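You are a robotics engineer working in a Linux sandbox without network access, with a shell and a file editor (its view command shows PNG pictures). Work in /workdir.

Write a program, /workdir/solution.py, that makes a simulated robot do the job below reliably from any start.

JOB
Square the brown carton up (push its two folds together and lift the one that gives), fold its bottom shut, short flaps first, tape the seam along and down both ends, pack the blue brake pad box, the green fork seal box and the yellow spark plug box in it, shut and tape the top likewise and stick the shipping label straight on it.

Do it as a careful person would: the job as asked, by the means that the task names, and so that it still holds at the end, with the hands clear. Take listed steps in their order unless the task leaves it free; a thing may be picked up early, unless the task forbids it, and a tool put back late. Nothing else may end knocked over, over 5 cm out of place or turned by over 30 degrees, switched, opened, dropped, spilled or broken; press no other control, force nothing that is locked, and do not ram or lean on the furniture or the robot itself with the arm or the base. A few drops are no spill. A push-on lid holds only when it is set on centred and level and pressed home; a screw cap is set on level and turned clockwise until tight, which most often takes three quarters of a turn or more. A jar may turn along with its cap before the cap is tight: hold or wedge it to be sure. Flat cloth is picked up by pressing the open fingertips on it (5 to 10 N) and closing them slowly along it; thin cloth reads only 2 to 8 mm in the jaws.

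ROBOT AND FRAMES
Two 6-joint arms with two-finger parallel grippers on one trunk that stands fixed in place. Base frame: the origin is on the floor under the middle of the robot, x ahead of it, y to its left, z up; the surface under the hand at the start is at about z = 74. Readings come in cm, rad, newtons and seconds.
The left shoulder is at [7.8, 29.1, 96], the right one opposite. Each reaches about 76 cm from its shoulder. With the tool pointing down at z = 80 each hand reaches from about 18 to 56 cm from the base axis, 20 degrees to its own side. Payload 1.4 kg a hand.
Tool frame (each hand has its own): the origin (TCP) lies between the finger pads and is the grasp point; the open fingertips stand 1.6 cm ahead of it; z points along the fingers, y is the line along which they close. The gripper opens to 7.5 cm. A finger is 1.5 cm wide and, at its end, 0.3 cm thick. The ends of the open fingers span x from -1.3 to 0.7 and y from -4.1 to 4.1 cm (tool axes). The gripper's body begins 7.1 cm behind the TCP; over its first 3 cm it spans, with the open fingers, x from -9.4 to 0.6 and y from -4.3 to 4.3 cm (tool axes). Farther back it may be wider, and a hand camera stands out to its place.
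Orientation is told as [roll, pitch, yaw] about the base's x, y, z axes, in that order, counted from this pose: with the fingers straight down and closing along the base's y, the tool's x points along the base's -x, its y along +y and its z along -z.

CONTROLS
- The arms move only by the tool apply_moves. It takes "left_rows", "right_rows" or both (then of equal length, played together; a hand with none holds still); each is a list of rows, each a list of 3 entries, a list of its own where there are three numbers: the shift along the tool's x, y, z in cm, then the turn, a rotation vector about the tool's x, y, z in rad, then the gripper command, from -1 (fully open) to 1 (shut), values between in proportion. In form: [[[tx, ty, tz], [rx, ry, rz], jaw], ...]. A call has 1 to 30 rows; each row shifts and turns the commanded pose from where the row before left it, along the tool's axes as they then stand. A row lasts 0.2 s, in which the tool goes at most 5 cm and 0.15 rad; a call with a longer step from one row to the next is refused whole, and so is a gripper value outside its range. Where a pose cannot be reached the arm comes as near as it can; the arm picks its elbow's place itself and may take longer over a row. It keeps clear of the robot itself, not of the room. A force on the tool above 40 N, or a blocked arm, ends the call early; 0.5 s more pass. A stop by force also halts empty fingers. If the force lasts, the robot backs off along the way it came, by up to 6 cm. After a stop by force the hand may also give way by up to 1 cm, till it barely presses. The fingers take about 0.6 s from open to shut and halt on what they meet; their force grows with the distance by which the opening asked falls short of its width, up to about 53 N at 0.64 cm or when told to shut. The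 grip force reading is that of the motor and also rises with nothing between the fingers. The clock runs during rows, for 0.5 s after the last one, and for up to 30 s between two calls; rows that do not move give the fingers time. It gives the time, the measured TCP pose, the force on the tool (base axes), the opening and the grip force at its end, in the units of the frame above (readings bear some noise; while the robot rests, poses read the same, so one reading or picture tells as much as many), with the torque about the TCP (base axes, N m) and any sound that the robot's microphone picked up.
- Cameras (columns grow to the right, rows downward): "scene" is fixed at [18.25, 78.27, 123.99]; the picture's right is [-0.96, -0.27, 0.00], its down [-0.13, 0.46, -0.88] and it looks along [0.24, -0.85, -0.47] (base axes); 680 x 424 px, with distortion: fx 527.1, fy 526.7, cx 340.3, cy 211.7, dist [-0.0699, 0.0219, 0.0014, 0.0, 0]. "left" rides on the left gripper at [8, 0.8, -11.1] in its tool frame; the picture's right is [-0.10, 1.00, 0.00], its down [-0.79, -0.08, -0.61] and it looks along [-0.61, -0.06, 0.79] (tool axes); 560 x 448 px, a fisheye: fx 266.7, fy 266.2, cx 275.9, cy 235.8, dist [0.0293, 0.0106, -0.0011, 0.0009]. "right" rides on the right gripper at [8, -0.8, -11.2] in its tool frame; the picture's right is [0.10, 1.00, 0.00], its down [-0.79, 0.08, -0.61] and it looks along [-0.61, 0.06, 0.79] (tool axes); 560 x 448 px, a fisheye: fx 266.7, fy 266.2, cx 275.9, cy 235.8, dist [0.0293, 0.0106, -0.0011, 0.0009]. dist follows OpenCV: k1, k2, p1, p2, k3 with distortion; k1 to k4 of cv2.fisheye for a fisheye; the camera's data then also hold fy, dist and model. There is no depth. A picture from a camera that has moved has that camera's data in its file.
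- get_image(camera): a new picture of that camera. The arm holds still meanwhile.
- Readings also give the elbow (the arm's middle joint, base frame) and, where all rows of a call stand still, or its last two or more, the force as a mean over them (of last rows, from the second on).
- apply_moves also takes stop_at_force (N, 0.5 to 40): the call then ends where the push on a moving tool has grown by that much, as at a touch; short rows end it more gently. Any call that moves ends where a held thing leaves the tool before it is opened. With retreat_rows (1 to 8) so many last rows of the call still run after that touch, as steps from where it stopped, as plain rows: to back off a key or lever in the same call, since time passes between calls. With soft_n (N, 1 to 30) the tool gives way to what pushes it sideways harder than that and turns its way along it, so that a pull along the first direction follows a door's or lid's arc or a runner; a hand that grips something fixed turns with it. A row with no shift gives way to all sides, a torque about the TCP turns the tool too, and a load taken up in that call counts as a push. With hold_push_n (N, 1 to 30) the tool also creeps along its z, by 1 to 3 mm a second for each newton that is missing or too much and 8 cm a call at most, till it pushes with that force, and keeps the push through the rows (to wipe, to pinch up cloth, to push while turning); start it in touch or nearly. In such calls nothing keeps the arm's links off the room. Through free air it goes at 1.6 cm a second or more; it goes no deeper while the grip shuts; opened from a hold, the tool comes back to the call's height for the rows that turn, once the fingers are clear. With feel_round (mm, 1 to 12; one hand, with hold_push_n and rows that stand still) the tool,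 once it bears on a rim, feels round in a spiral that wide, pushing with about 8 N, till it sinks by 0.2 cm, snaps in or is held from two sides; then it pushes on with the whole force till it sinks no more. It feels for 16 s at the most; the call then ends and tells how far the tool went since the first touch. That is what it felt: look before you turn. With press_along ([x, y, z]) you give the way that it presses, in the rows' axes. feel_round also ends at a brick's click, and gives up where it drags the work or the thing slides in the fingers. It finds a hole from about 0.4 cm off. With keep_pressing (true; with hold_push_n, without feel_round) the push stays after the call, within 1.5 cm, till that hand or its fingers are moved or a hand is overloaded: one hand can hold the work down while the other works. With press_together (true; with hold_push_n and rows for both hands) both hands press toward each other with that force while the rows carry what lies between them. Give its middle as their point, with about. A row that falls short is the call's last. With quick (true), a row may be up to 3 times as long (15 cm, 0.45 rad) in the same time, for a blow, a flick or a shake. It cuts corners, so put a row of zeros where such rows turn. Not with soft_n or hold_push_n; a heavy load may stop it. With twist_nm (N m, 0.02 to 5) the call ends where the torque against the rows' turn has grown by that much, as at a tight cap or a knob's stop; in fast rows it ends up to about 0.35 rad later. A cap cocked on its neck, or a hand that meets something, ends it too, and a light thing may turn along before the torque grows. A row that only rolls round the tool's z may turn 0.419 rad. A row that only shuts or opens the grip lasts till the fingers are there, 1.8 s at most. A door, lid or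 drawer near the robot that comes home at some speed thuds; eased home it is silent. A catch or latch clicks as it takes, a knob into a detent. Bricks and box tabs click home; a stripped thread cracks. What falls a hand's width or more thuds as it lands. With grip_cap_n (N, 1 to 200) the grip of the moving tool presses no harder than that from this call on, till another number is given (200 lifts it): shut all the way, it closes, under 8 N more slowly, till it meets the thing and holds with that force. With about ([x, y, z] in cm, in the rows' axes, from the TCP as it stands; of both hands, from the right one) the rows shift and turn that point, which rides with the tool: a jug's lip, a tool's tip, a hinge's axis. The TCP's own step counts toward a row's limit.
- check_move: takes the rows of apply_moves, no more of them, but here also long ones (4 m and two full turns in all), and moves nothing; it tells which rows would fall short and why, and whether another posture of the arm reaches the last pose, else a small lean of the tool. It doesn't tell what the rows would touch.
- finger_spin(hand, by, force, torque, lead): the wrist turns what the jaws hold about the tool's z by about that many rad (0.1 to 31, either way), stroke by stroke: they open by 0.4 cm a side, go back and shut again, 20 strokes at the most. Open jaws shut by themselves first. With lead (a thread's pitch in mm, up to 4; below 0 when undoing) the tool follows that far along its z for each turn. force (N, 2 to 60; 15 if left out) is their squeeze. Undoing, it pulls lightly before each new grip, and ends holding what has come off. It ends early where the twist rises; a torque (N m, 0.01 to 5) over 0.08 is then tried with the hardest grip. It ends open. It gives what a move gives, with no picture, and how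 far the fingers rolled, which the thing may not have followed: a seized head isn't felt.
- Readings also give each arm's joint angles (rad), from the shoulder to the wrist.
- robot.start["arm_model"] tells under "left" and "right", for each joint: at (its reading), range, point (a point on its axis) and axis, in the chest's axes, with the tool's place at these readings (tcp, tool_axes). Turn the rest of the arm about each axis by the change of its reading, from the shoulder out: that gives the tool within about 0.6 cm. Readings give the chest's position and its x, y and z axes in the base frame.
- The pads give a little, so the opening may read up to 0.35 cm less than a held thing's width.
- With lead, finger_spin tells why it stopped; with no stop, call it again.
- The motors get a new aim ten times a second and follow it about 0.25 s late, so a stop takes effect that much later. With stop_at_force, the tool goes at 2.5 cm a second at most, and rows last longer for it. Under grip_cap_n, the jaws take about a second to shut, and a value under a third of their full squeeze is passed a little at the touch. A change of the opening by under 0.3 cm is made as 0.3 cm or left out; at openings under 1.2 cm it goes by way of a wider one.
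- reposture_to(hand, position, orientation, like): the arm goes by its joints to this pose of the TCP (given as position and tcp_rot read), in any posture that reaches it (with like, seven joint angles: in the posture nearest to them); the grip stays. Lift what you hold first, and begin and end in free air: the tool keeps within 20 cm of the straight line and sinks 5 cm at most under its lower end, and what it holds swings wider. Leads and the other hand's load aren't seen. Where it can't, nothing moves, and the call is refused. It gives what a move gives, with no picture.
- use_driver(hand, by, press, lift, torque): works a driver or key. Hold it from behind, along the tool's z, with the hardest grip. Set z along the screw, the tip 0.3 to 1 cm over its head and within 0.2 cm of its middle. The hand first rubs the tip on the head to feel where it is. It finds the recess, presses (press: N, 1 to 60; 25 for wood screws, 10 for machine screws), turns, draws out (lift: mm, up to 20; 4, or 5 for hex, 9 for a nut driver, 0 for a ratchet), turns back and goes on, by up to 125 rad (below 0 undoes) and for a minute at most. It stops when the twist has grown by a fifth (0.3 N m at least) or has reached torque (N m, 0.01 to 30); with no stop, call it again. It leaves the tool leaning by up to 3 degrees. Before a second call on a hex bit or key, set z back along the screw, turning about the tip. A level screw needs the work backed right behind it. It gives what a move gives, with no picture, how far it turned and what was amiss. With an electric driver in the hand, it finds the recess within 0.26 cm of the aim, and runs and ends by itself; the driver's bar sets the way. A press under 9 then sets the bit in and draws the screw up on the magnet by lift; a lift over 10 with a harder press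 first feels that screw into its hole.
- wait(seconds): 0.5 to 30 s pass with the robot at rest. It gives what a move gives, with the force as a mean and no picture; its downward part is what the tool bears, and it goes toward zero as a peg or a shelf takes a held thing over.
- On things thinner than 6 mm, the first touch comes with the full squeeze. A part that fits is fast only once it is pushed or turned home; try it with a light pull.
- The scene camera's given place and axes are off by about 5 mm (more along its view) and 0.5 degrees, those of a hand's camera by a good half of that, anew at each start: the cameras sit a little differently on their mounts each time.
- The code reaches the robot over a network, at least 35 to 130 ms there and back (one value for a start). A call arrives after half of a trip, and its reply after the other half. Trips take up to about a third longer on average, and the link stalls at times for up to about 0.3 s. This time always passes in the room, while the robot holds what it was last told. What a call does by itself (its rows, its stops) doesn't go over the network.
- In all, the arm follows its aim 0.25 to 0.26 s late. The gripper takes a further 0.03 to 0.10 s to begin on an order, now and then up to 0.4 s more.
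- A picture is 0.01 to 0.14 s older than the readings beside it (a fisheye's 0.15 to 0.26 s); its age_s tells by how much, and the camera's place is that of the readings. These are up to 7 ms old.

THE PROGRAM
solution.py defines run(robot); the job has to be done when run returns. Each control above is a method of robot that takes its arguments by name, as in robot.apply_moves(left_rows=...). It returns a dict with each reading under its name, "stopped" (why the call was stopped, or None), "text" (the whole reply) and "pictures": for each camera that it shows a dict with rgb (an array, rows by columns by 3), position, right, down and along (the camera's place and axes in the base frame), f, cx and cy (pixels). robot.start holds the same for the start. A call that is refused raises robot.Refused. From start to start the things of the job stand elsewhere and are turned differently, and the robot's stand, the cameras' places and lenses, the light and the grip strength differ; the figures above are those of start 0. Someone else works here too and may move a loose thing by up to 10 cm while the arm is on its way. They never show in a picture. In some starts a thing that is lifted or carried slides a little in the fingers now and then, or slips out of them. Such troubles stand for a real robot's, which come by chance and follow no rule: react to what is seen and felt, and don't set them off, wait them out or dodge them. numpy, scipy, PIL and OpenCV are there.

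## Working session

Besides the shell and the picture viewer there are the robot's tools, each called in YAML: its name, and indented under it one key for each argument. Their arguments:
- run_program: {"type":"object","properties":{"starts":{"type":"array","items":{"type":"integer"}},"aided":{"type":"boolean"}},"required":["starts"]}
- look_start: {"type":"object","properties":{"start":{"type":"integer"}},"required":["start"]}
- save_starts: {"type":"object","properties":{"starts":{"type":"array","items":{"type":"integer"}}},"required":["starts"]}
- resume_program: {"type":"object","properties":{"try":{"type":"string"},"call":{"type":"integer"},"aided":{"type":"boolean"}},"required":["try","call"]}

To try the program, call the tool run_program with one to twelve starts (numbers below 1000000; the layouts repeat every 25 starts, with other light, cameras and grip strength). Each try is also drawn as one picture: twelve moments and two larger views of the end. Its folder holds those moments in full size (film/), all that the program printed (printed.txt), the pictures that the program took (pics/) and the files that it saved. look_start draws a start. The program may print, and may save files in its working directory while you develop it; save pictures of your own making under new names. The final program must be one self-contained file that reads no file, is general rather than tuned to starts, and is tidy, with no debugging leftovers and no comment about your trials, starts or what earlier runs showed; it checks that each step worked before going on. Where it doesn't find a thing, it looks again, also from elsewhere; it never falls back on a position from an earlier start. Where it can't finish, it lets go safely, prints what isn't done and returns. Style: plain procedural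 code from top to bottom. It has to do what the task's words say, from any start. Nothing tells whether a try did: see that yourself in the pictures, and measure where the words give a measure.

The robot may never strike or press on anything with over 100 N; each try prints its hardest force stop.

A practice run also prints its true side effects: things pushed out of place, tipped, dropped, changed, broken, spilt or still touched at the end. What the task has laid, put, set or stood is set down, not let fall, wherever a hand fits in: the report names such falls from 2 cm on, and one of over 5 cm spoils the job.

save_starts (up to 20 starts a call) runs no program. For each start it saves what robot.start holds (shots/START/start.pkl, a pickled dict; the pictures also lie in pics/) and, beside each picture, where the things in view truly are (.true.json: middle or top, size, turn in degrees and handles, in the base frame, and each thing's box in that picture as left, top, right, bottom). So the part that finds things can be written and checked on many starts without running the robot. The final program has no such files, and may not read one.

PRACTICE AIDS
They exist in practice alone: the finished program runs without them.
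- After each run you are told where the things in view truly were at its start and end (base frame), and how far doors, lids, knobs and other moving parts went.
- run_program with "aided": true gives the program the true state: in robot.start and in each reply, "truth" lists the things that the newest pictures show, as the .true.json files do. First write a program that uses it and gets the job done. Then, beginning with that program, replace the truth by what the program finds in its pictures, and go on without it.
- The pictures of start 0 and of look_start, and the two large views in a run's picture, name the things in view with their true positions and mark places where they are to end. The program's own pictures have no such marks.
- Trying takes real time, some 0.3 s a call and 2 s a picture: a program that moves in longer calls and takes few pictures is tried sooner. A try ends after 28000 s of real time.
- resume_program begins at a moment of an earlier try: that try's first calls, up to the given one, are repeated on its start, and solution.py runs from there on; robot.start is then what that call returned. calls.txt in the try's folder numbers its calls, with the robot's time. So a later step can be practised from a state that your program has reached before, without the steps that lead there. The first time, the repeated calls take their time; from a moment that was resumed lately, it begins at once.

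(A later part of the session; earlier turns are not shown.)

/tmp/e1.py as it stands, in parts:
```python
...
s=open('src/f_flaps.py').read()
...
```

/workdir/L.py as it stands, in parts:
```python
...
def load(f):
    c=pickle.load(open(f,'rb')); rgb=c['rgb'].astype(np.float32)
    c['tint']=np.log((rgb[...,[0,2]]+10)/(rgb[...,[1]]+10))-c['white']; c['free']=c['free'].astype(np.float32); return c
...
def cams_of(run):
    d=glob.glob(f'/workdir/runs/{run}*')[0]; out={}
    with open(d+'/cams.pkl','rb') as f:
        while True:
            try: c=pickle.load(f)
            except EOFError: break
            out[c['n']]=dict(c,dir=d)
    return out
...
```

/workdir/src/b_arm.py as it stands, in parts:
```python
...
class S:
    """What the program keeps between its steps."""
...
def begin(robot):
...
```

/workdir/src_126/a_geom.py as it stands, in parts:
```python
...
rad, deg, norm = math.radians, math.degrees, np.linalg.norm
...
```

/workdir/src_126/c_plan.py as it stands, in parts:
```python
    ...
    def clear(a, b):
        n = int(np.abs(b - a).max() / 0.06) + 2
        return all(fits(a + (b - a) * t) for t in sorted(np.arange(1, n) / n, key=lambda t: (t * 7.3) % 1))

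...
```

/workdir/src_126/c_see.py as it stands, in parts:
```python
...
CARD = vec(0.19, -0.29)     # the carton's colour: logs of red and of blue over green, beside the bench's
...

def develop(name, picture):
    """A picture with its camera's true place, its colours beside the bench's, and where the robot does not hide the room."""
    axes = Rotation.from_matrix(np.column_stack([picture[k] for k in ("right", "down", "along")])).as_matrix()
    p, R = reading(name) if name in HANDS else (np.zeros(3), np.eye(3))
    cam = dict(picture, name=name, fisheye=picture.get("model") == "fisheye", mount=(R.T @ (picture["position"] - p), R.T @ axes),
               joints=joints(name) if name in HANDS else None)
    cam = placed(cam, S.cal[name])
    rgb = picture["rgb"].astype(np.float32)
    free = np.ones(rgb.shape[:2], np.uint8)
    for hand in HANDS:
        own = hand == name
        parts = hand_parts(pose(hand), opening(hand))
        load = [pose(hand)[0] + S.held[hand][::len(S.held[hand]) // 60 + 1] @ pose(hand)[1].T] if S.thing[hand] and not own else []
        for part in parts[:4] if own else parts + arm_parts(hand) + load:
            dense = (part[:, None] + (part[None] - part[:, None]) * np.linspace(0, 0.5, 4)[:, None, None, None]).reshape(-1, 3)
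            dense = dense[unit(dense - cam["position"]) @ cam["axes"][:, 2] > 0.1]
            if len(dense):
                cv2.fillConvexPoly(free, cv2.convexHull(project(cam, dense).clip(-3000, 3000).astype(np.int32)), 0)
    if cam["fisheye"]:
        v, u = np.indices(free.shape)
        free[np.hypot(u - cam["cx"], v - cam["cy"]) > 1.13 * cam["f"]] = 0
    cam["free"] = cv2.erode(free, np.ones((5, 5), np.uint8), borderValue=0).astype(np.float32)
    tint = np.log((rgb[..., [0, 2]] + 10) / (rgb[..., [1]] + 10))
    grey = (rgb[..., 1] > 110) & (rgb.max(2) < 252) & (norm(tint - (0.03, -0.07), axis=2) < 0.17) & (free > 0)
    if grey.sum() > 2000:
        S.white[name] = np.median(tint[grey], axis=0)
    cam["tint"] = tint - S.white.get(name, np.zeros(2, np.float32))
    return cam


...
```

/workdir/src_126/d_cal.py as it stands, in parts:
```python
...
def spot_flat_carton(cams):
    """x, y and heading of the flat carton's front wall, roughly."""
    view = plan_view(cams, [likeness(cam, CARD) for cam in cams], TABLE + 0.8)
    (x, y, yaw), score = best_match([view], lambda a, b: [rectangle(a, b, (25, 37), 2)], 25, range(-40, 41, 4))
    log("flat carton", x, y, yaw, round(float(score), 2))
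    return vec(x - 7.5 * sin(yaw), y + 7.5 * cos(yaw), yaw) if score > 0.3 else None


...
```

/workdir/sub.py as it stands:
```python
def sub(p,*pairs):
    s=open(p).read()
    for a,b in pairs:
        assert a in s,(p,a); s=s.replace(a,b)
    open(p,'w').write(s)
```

View /workdir/v/a.png

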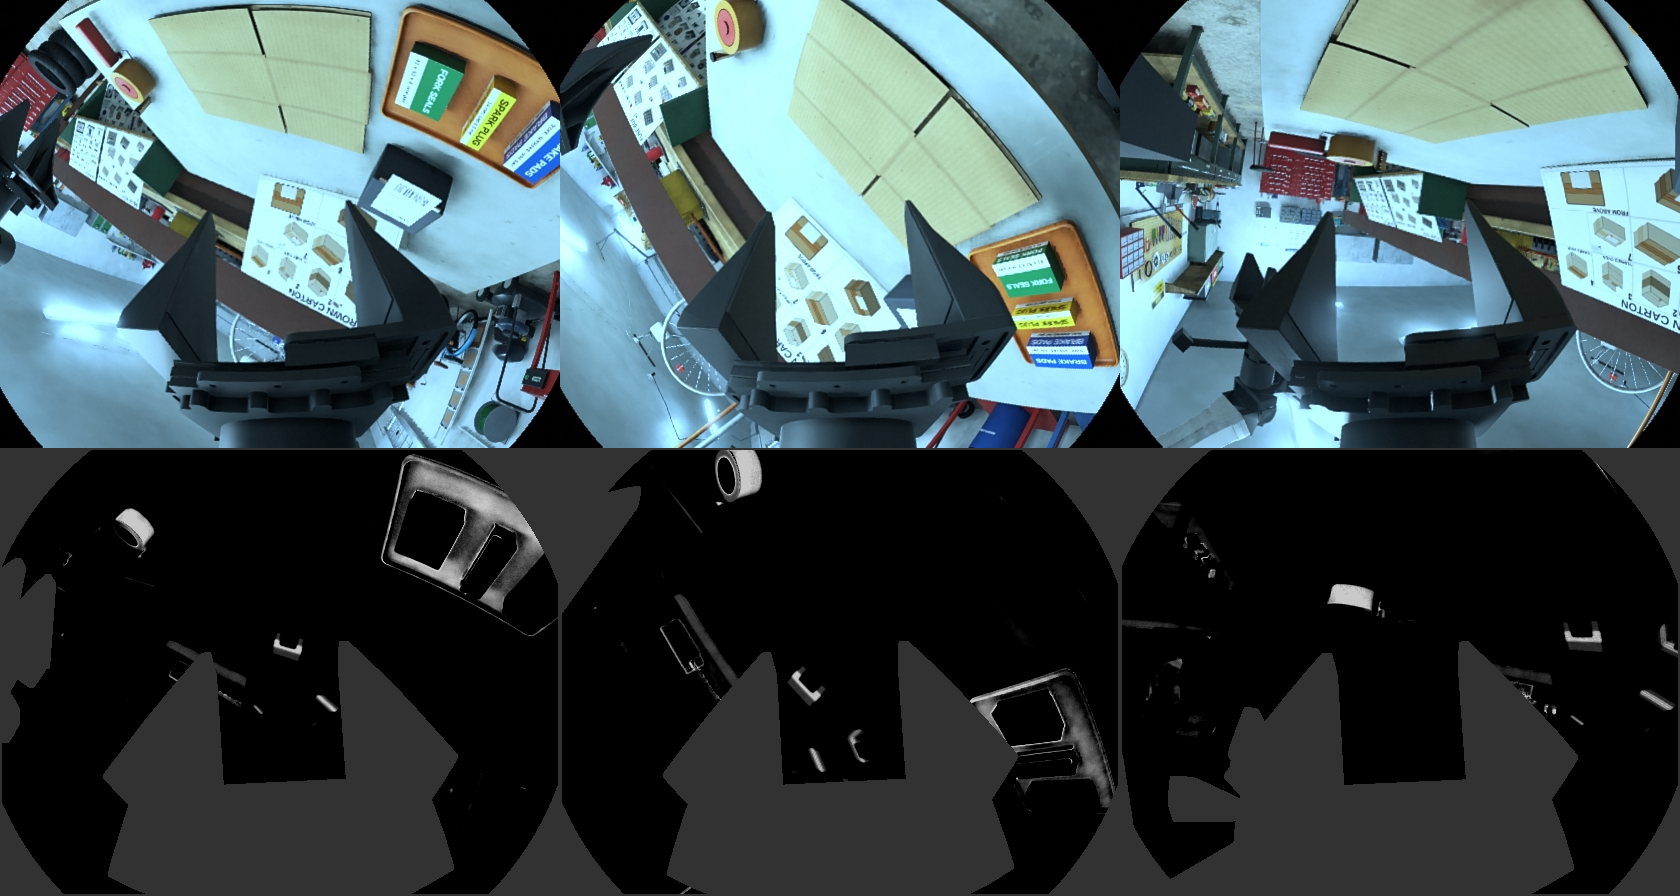

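```bash
cd /workdir && cat > t_white.py <<'EOF'
exec(open('/workdir/L.py').read())
import os
seen={}
for d in sorted(glob.glob('runs/*_start*')):
    if os.path.exists(d+'/cams.pkl') and os.path.getsize(d+'/cams.pkl')>3e7: seen[d.split('start')[1]]=d[5:]
for st,d in list(seen.items()):
    C=cams_of(d); out=[]
    for nm in ('scene','left','right'):
        W=np.array([c['white'] for c in C.values() if c['name']==nm])
        out.append('%s %s±%s'%(nm[0],np.median(W,0).round(2),np.abs(W-np.median(W,0)).max(0).round(2)))
    print(st,*out)
EOF
python3 t_white.py | sed 's/  */ /g; s/\[ /[/g; s/ \]/]/g' | tail -50
```

```text
202 s [0.01 -0.04]±[0. 0.] l [0.01 -0.05]±[0.02 0.03] r [-0.02 -0.07]±[0.05 0.03]
204 s [0.01 -0.03]±[0.01 0.] l [0. -0.03]±[0.01 0.02] r [0.02 -0.03]±[0.01 0.02]
206 s [-0.02 -0.02]±[0. 0.] l [0.03 -0.08]±[0.05 0.03] r [-0.02 -0.03]±[0.01 0.01]
217 s [-0.02 0.01]±[0. 0.] l [-0.02 0.]±[0.02 0.01] r [-0.04 0.]±[0.01 0.01]
205 s [-0.01 -0.05]±[0.01 0.01] l [0.01 -0.06]±[0.04 0.03] r [0.02 -0.07]±[0.01 0.01]
210 s [0.04 -0.05]±[0.03 0.01] l [0.02 -0.04]±[0.01 0.01] r [0.02 -0.03]±[0.01 0.02]
213 s [-0.04 0.]±[0. 0.] l [0.01 -0.03]±[0.02 0.03] r [-0.02 -0.03]±[0.03 0.03]
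308 s [0.02 -0.04]±[0. 0.] l [0.04 -0.04]±[0.06 0.04] r [0. -0.03]±[0.03 0.04]
311 s [0.04 -0.04]±[0. 0.01] l [0.03 -0.05]±[0.08 0.05] r [0.06 -0.08]±[0.01 0.04]
312 s [0.04 -0.06]±[0. 0.] l [0. -0.05]±[0.01 0.03] r [-0.01 -0.02]±[0.01 0.01]
314 s [-0.01 -0.03]±[0. 0.] l [-0.01 -0.02]±[0.06 0.03] r [0.07 -0.07]±[0.01 0.03]
307 s [0.04 -0.07]±[0. 0.] l [0.03 -0.07]±[0.01 0.03] r [0.08 -0.11]±[0.05 0.04]
315 s [0.06 -0.07]±[0. 0.01] l [0.03 -0.06]±[0.02 0.06] r [0.03 -0.08]±[0.02 0.04]
316 s [0.01 -0.06]±[0. 0.] l [-0.03 -0.04]±[0.03 0.05] r [-0.04 -0.01]±[0.02 0.05]
319 s [0.01 -0.06]±[0. 0.] l [-0.08 -0.01]±[0.05 0.04] r [-0.02 -0.04]±[0.02 0.04]
320 s [0.01 -0.03]±[0. 0.] l [0.04 -0.08]±[0.01 0.04] r [0. -0.04]±[0.01 0.04]
321 s [0.01 -0.07]±[0. 0.02] l [0. -0.1]±[0.04 0.07] r [-0.04 -0.06]±[0.03 0.05]
322 s [0.04 -0.05]±[0. 0.01] l [0.06 -0.08]±[0.03 0.05] r [0.01 -0.05]±[0.02 0.03]
323 s [-0.01 -0.04]±[0. 0.] l [-0.02 -0.03]±[0.01 0.05] r [0.02 -0.06]±[0.01 0.05]
324 s [0.05 -0.12]±[0. 0.] l [0.06 -0.09]±[0.02 0.05] r [0.03 -0.06]±[0.01 0.04]
325 s [0.02 -0.04]±[0. 0.] l [0.01 -0.04]±[0.02 0.04] r [0.02 -0.03]±[0. 0.01]
326 s [0.02 -0.04]±[0. 0.] l [0.01 -0.04]±[0.01 0.04] r [0.03 -0.03]±[0.01 0.02]
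328 s [0.07 -0.08]±[0. 0.] l [0.01 -0.05]±[0.03 0.02] r [0.01 -0.05]±[0.01 0.01]
334 s [-0.03 -0.04]±[0. 0.] l [0.01 -0.06]±[0.01 0.03] r [0.01 -0.05]±[0.05 0.05]
338 s [-0.02 0.01]±[0.01 0.] l [-0.01 0.]±[0.01 0.01] r [-0.03 0.]±[0.01 0.01]
402 s [-0.01 -0.05]±[0. 0.01] l [-0.02 -0.03]±[0.04 0.05] r [0.01 -0.05]±[0.02 0.05]
404 s [0.03 -0.09]±[0. 0.] l [0. -0.05]±[0.01 0.05] r [0.01 -0.05]±[0.03 0.05]
406 s [0. -0.02]±[0. 0.] l [0.02 -0.03]±[0.03 0.05] r [0. -0.03]±[0.03 0.04]
407 s [0.03 -0.04]±[0. 0.01] l [0.05 -0.08]±[0.08 0.05] r [0.03 -0.05]±[0.02 0.04]
408 s [-0.03 -0.04]±[0. 0.] l [-0.01 -0.05]±[0.01 0.03] r [-0.04 -0.04]±[0.01 0.02]
410 s [0.01 -0.07]±[0.01 0.01] l [0. -0.06]±[0.02 0.05] r [-0.01 -0.05]±[0.02 0.04]
411 s [-0.04 -0.02]±[0. 0.01] l [-0.01 -0.04]±[0.05 0.05] r [-0.02 -0.03]±[0.02 0.02]
412 s [0.01 -0.05]±[0. 0.] l [-0.01 -0.08]±[0.01 0.05] r [0.03 -0.06]±[0.01 0.04]
414 s [0.13 -0.15]±[0. 0.] l [0.03 -0.11]±[0.02 0.05] r [0.05 -0.1]±[0.02 0.02]
415 s [0.03 -0.01]±[0. 0.01] l [0.01 -0.05]±[0.04 0.05] r [0.02 -0.04]±[0.02 0.05]
417 s [0. -0.05]±[0. 0.01] l [0.01 -0.08]±[0.07 0.06] r [-0.02 -0.04]±[0.02 0.05]
```

save_starts:
  starts: [405,414,500,501,502,503,504,505,506,507,508,509,510,511,512,513,514,515,516,517]

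```text
shots/405: start.pkl, pics/000_scene.true.json, pics/000_right.true.json, pics/000_left.true.json
shots/414: start.pkl, pics/000_scene.true.json, pics/000_right.true.json, pics/000_left.true.json
shots/500: start.pkl, pics/000_scene.true.json, pics/000_right.true.json, pics/000_left.true.json
shots/501: start.pkl, pics/000_scene.true.json, pics/000_right.true.json, pics/000_left.true.json
shots/502: start.pkl, pics/000_scene.true.json, pics/000_right.true.json, pics/000_left.true.json
shots/503: start.pkl, pics/000_scene.true.json, pics/000_right.true.json, pics/000_left.true.json
shots/504: start.pkl, pics/000_scene.true.json, pics/000_right.true.json, pics/000_left.true.json
shots/505: start.pkl, pics/000_scene.true.json, pics/000_right.true.json, pics/000_left.true.json
shots/506: start.pkl, pics/000_scene.true.json, pics/000_right.true.json, pics/000_left.true.json
shots/507: start.pkl, pics/000_scene.true.json, pics/000_right.true.json, pics/000_left.true.json
shots/508: start.pkl, pics/000_scene.true.json, pics/000_right.true.json, pics/000_left.true.json
shots/509: start.pkl, pics/000_scene.true.json, pics/000_right.true.json, pics/000_left.true.json
shots/510: start.pkl, pics/000_scene.true.json, pics/000_right.true.json, pics/000_left.true.json
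shots/511: start.pkl, pics/000_scene.true.json, pics/000_right.true.json, pics/000_left.true.json
shots/512: start.pkl, pics/000_scene.true.json, pics/000_right.true.json, pics/000_left.true.json
shots/513: start.pkl, pics/000_scene.true.json, pics/000_right.true.json, pics/000_left.true.json
shots/514: start.pkl, pics/000_scene.true.json, pics/000_right.true.json, pics/000_left.true.json
shots/515: start.pkl, pics/000_scene.true.json, pics/000_right.true.json, pics/000_left.true.json
shots/516: start.pkl, pics/000_scene.true.json, pics/000_right.true.json, pics/000_left.true.json
shots/517: start.pkl, pics/000_scene.true.json, pics/000_right.true.json, pics/000_left.true.json
```

save_starts:
  starts: [518,519,520,521,522,523,524,525,526,527,528,529,530,531,532,533,534,535,536,537]

```text
shots/518: start.pkl, pics/000_scene.true.json, pics/000_right.true.json, pics/000_left.true.json
shots/519: start.pkl, pics/000_scene.true.json, pics/000_right.true.json, pics/000_left.true.json
shots/520: start.pkl, pics/000_scene.true.json, pics/000_right.true.json, pics/000_left.true.json
shots/521: start.pkl, pics/000_scene.true.json, pics/000_right.true.json, pics/000_left.true.json
shots/522: start.pkl, pics/000_scene.true.json, pics/000_right.true.json, pics/000_left.true.json
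shots/523: start.pkl, pics/000_scene.true.json, pics/000_right.true.json, pics/000_left.true.json
shots/524: start.pkl, pics/000_scene.true.json, pics/000_right.true.json, pics/000_left.true.json
shots/525: start.pkl, pics/000_scene.true.json, pics/000_right.true.json, pics/000_left.true.json
shots/526: start.pkl, pics/000_scene.true.json, pics/000_right.true.json, pics/000_left.true.json
shots/527: start.pkl, pics/000_scene.true.json, pics/000_right.true.json, pics/000_left.true.json
shots/528: start.pkl, pics/000_scene.true.json, pics/000_right.true.json, pics/000_left.true.json
shots/529: start.pkl, pics/000_scene.true.json, pics/000_right.true.json, pics/000_left.true.json
shots/530: start.pkl, pics/000_scene.true.json, pics/000_right.true.json, pics/000_left.true.json
shots/531: start.pkl, pics/000_scene.true.json, pics/000_right.true.json, pics/000_left.true.json
shots/532: start.pkl, pics/000_scene.true.json, pics/000_right.true.json, pics/000_left.true.json
shots/533: start.pkl, pics/000_scene.true.json, pics/000_right.true.json, pics/000_left.true.json
shots/534: start.pkl, pics/000_scene.true.json, pics/000_right.true.json, pics/000_left.true.json
shots/535: start.pkl, pics/000_scene.true.json, pics/000_right.true.json, pics/000_left.true.json
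shots/536: start.pkl, pics/000_scene.true.json, pics/000_right.true.json, pics/000_left.true.json
shots/537: start.pkl, pics/000_scene.true.json, pics/000_right.true.json, pics/000_left.true.json
```

save_starts:
  starts: [538,539,540,541,542,543,544,545,546,547,548,549,550,551,552,553,554,555,556,557]

```text
shots/538: start.pkl, pics/000_scene.true.json, pics/000_right.true.json, pics/000_left.true.json
shots/539: start.pkl, pics/000_scene.true.json, pics/000_right.true.json, pics/000_left.true.json
shots/540: start.pkl, pics/000_scene.true.json, pics/000_right.true.json, pics/000_left.true.json
shots/541: start.pkl, pics/000_scene.true.json, pics/000_right.true.json, pics/000_left.true.json
shots/542: start.pkl, pics/000_scene.true.json, pics/000_right.true.json, pics/000_left.true.json
shots/543: start.pkl, pics/000_scene.true.json, pics/000_right.true.json, pics/000_left.true.json
shots/544: start.pkl, pics/000_scene.true.json, pics/000_right.true.json, pics/000_left.true.json
shots/545: start.pkl, pics/000_scene.true.json, pics/000_right.true.json, pics/000_left.true.json
shots/546: start.pkl, pics/000_scene.true.json, pics/000_right.true.json, pics/000_left.true.json
shots/547: start.pkl, pics/000_scene.true.json, pics/000_right.true.json, pics/000_left.true.json
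shots/548: start.pkl, pics/000_scene.true.json, pics/000_right.true.json, pics/000_left.true.json
shots/549: start.pkl, pics/000_scene.true.json, pics/000_right.true.json, pics/000_left.true.json
shots/550: start.pkl, pics/000_scene.true.json, pics/000_right.true.json, pics/000_left.true.json
shots/551: start.pkl, pics/000_scene.true.json, pics/000_right.true.json, pics/000_left.true.json
shots/552: start.pkl, pics/000_scene.true.json, pics/000_right.true.json, pics/000_left.true.json
shots/553: start.pkl, pics/000_scene.true.json, pics/000_right.true.json, pics/000_left.true.json
shots/554: start.pkl, pics/000_scene.true.json, pics/000_right.true.json, pics/000_left.true.json
shots/555: start.pkl, pics/000_scene.true.json, pics/000_right.true.json, pics/000_left.true.json
shots/556: start.pkl, pics/000_scene.true.json, pics/000_right.true.json, pics/000_left.true.json
shots/557: start.pkl, pics/000_scene.true.json, pics/000_right.true.json, pics/000_left.true.json
```

```bash
cd /workdir && python3 - <<'EOF'
from sub import sub
sub('src/c_see.py',
('''    grey = (rgb[..., 1] > 110) & (rgb.max(2) < 252) & (norm(tint - (0.03, -0.07), axis=2) < 0.17) & (free > 0)
    if grey.sum() > 2000:
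        S.white[name] = np.median(tint[grey], axis=0)
    cam["tint"] = tint - S.white.get(name, np.zeros(2, np.float32))
    return cam
''','''    light = tint[(rgb[..., 1] > 110) & (rgb.max(2) < 252) & (free > 0)]
    if name not in S.white:
        S.white[name] = bench_tint(light)
    grey = light[norm(light - S.white[name], axis=1) < 0.14]
    cam["tint"] = tint - (np.median(grey, axis=0) if len(grey) > 2000 else S.white[name])
    return cam
'''),
('''def develop(name''','''def bench_tint(tints):
    """The commonest of a wide view's tints that is not the carton's beside another."""
    grid = np.float32(list(itertools.product(np.arange(-0.6, 0.6, 0.03), repeat=2)))
    count = lambda middles: np.exp(-cdist(middles, tints[::len(tints) // 3000 + 1], "sqeuclidean") / 0.01).sum(1)
    return grid[np.argmax(count(grid) - count(grid - CARD))]


def develop(name'''))
EOF
head -24 src/a_geom.py; grep -n "white" src/z_dev.py src/g_tape.py src/h_pack.py dry*.py 2>/dev/null| head
```

```text
import contextlib
import functools
import itertools
import math
import re

import cv2
import numpy as np
from scipy.spatial.distance import cdist
from scipy.spatial.transform import Rotation

HANDS = ("left", "right")
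EX, EY, EZ = np.eye(3)
DOWN = np.diag([-1.0, 1.0, -1.0])
rad, deg, norm = math.radians, math.degrees, np.linalg.norm


class Trouble(Exception):
    """A step cannot be done."""


# ---------------------------------------------------------------- geometry
# Lengths are in cm, angles in degrees (joints: radians). A pose is (point, axes);
# a block is (middle, axes, half sizes).
src/z_dev.py:64:    pickle.dump({k: v for k, v in cam.items() if k not in ('tint',)} | {'free': cam['free'].astype(np.uint8), 'hand': {h: pose(h) for h in HANDS}, 'white': S.white.get(name), 'truth': truth()}, open(f'p_{tag}.pkl', 'wb'))
src/z_dev.py:70:    pickle.dump({k: v for k, v in cam.items() if k not in ('tint',)} | {'free': cam['free'].astype(np.uint8), 'hand': {h: pose(h) for h in HANDS}, 'white': S.white.get(cam['name']), 'truth': truth(), 'cal': dict(S.cal)}, open(f'p_{tag}.pkl', 'wb'))
src/z_dev.py:86:        free=np.packbits(cam['free'] > 0.5), png=cv2.imencode('.png', cam['rgb'], [cv2.IMWRITE_PNG_COMPRESSION, 1])[1], white=S.white.get(name), truth=truth(), hand={h: pose(h) for h in HANDS}, n=getattr(S.robot, 'n', 0),
```

```bash
cd /workdir && sed -i "86s/white=S.white.get(name)/white=np.log((cam['rgb'][0,0,[0,2]]+10.)\/(cam['rgb'][0,0,1]+10.))-cam['tint'][0,0]/" src/z_dev.py && cat > t_white2.py <<'EOF'
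exec(open('/workdir/L.py').read())
def log(*a): pass
class R: pass
rows=[]
for d in sorted(glob.glob('shots/*'),key=lambda s:int(s.split('/')[1])):
    r=R(); r.start=pickle.load(open(d+'/start.pkl','rb')); S.white.clear(); begin(r)
    cams=[develop(n,r.start['pictures'][n]) for n in ('left','right','scene')]
    W=[np.log((c['rgb'][0,0,[0,2]]+10.)/(c['rgb'][0,0,1]+10.))-c['tint'][0,0] for c in cams]
    ex=[np.percentile(c['rgb'][...,1][(norm(c['tint'],axis=2)<0.1)&(c['free']>0)],75) for c in cams]
    sat=[((c['rgb'].max(2)>=252)&(c['free']>0)).sum()/(c['free']>0).sum() for c in cams]
    f=spot_flat_carton(cams)
    rows.append((d[6:],W,[S.white[c['name']] for c in cams],ex,sat,f))
for d,W,A,ex,sat,f in rows:
    if max(norm(w-(0.01,-0.05)) for w in W)>0.1 or f is None or max(norm(w-a) for w,a in zip(W,A))>0.04 or max(sat)>0.2 or min(ex)<150: print(d,*np.round(W,2),'|',np.round([norm(w-a) for w,a in zip(W,A)],2),np.round(ex),np.round(sat,2),f is not None)
print(len(rows))
EOF
python3 t_white2.py | sed 's/  */ /g; s/\[ /[/g; s/ \]/]/g'
```

```text
1 [0.01 -0.05] [0.01 -0.08] [0.1 -0.14] | [0.02 0.02 0.02] [157. 196. 174.] [0. 0.01 0.] True
2 [0.04 -0.13] [0.05 -0.14] [0.08 -0.11] | [0.02 0.01 0.01] [133. 168. 166.] [0. 0. 0.] True
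4 [0.02 -0.07] [0.02 -0.06] [-0.06 -0.02] | [0.02 0.01 0.01] [136. 203. 192.] [0. 0.02 0.] True
6 [0.11 -0.14] [0.03 -0.11] [0.08 -0.1] | [0.01 0.02 0.01] [143. 206. 216.] [0.05 0.01 0.06] True
7 [0.07 -0.13] [0.03 -0.08] [0.05 -0.09] | [0.02 0.01 0.01] [146. 189. 196.] [0. 0. 0.01] True
9 [0.11 -0.13] [0.02 -0.11] [0.01 -0.1] | [0.02 0.02 0.02] [138. 184. 245.] [0.02 0. 0.19] True
10 [0.13 -0.11] [0.04 -0.08] [0. -0.07] | [0.03 0.02 0.01] [147. 227. 208.] [0. 0.05 0.] True
12 [0.09 -0.13] [-0.01 -0.1] [0. -0.06] | [0.01 0.01 0.] [155. 200. 198.] [0.02 0. 0.] True
14 [0.08 -0.13] [0.04 -0.13] [0.03 -0.12] | [0.02 0.02 0.] [127. 182. 163.] [0.02 0.01 0.] True
16 [0.07 -0.12] [-0.01 -0.08] [0. -0.08] | [0.01 0.02 0.01] [138. 168. 194.] [0. 0. 0.] True
17 [0.06 -0.09] [0.02 -0.06] [0.06 -0.09] | [0.01 0.01 0.] [128. 209. 165.] [0. 0.01 0.] True
19 [0.03 -0.08] [0.05 -0.09] [0.03 -0.06] | [0.01 0.01 0.] [141. 182. 192.] [0. 0. 0.01] True
405 [-0.27 0.08] [0.02 -0.06] [-0. -0.04] | [0.01 0.01 0.01] [226. 221. 210.] [0.17 0.01 0.] True
414 [0.09 -0.15] [0.05 -0.11] [0.13 -0.16] | [0. 0.01 0.01] [124. 195. 201.] [0.02 0. 0.07] True
502 [0.06 -0.08] [0.02 -0.06] [0.03 -0.06] | [0.01 0.01 0.] [138. 183. 179.] [0.01 0. 0.] True
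504 [0.04 -0.08] [0.01 -0.04] [-0.01 -0.03] | [0.01 0.02 0.01] [162. 198. 147.] [0. 0. 0.] True
506 [0.14 -0.17] [0.02 -0.1] [0.01 -0.1] | [0.02 0.02 0.02] [128. 200. 175.] [0.03 0.01 0.] True
507 [0.08 -0.12] [0.03 -0.09] [0.07 -0.11] | [0.01 0. 0.01] [133. 207. 212.] [0. 0.02 0.08] True
510 [0.02 -0.03] [-0.01 -0.03] [-0.04 0.02] | [0.02 0.01 0.01] [155. 143. 182.] [0. 0. 0.] True
513 [0.05 -0.07] [0.03 -0.03] [-0. -0.02] | [0.01 0. 0.01] [207. 253. 197.] [0.05 0.31 0.] True
515 [0.09 -0.13] [0. -0.08] [-0.02 -0.06] | [0.01 0.03 0.01] [134. 174. 175.] [0. 0. 0.] True
516 [0.09 -0.16] [0.06 -0.12] [0.03 -0.09] | [0.01 0. 0.] [180. 203. 166.] [0.06 0. 0.] True
517 [0.05 -0.07] [0.02 -0.08] [0.02 -0.06] | [0.02 0.02 0.01] [128. 167. 188.] [0. 0. 0.] True
520 [0. -0.01] [-0.02 0.01] [-0.01 0.] | [0.01 0.03 0.01] [126. 211. 182.] [0. 0.02 0.] True
528 [0.09 -0.09] [0.04 -0.08] [0.04 -0.06] | [0. 0.02 0.01] [136. 188. 187.] [0.02 0. 0.] True
531 [0.02 -0.05] [-0.03 -0.01] [-0.04 -0.] | [0.02 0.02 0.01] [126. 189. 176.] [0. 0. 0.] True
534 [0.12 -0.11] [-0.01 -0.02] [0.04 -0.04] | [0.03 0.02 0.02] [169. 184. 193.] [0.02 0. 0.01] True
538 [0.09 -0.13] [0.04 -0.12] [0.02 -0.07] | [0.01 0.02 0.01] [190. 222. 209.] [0.14 0.03 0.] True
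540 [0.09 -0.06] [0.02 -0.03] [0.01 -0.08] | [0. 0.01 0.02] [145. 197. 201.] [0. 0. 0.01] True
541 [-0.11 0.05] [0.02 -0.02] [-0.02 -0.] | [0.02 0.02 0.01] [160. 173. 178.] [0.01 0. 0.] True
542 [0.1 -0.06] [0. -0.02] [0.01 -0.03] | [0.01 0.01 0.01] [141. 205. 203.] [0.02 0.01 0.02] True
546 [0.07 -0.1] [0.1 -0.08] [0.03 -0.06] | [0.02 0.01 0.] [134. 212. 209.] [0. 0.17 0.] True
547 [0.01 -0.08] [0.1 -0.16] [-0.01 -0.09] | [0.02 0.02 0.01] [151. 215. 176.] [0. 0.08 0.01] True
548 [0. -0.01] [-0.04 0.02] [-0.07 0.01] | [0.02 0.02 0.01] [147. 189. 170.] [0. 0. 0.] True
549 [-0.04 -0.02] [0. -0.06] [0.01 -0.07] | [0.01 0. 0.02] [149. 185. 193.] [0. 0. 0.] True
551 [0.08 -0.12] [0.01 -0.07] [0. -0.05] | [0.01 0.02 0.01] [190. 215. 199.] [0.01 0.01 0.01] True
552 [0.1 -0.09] [0.02 -0.06] [-0. -0.03] | [0.01 0.01 0.] [155. 178. 231.] [0.05 0. 0.1] True
556 [0.14 -0.11] [0.07 -0.1] [0.06 -0.07] | [0.02 0.02 0.01] [135. 216. 168.] [0.02 0.02 0.] True
85
```

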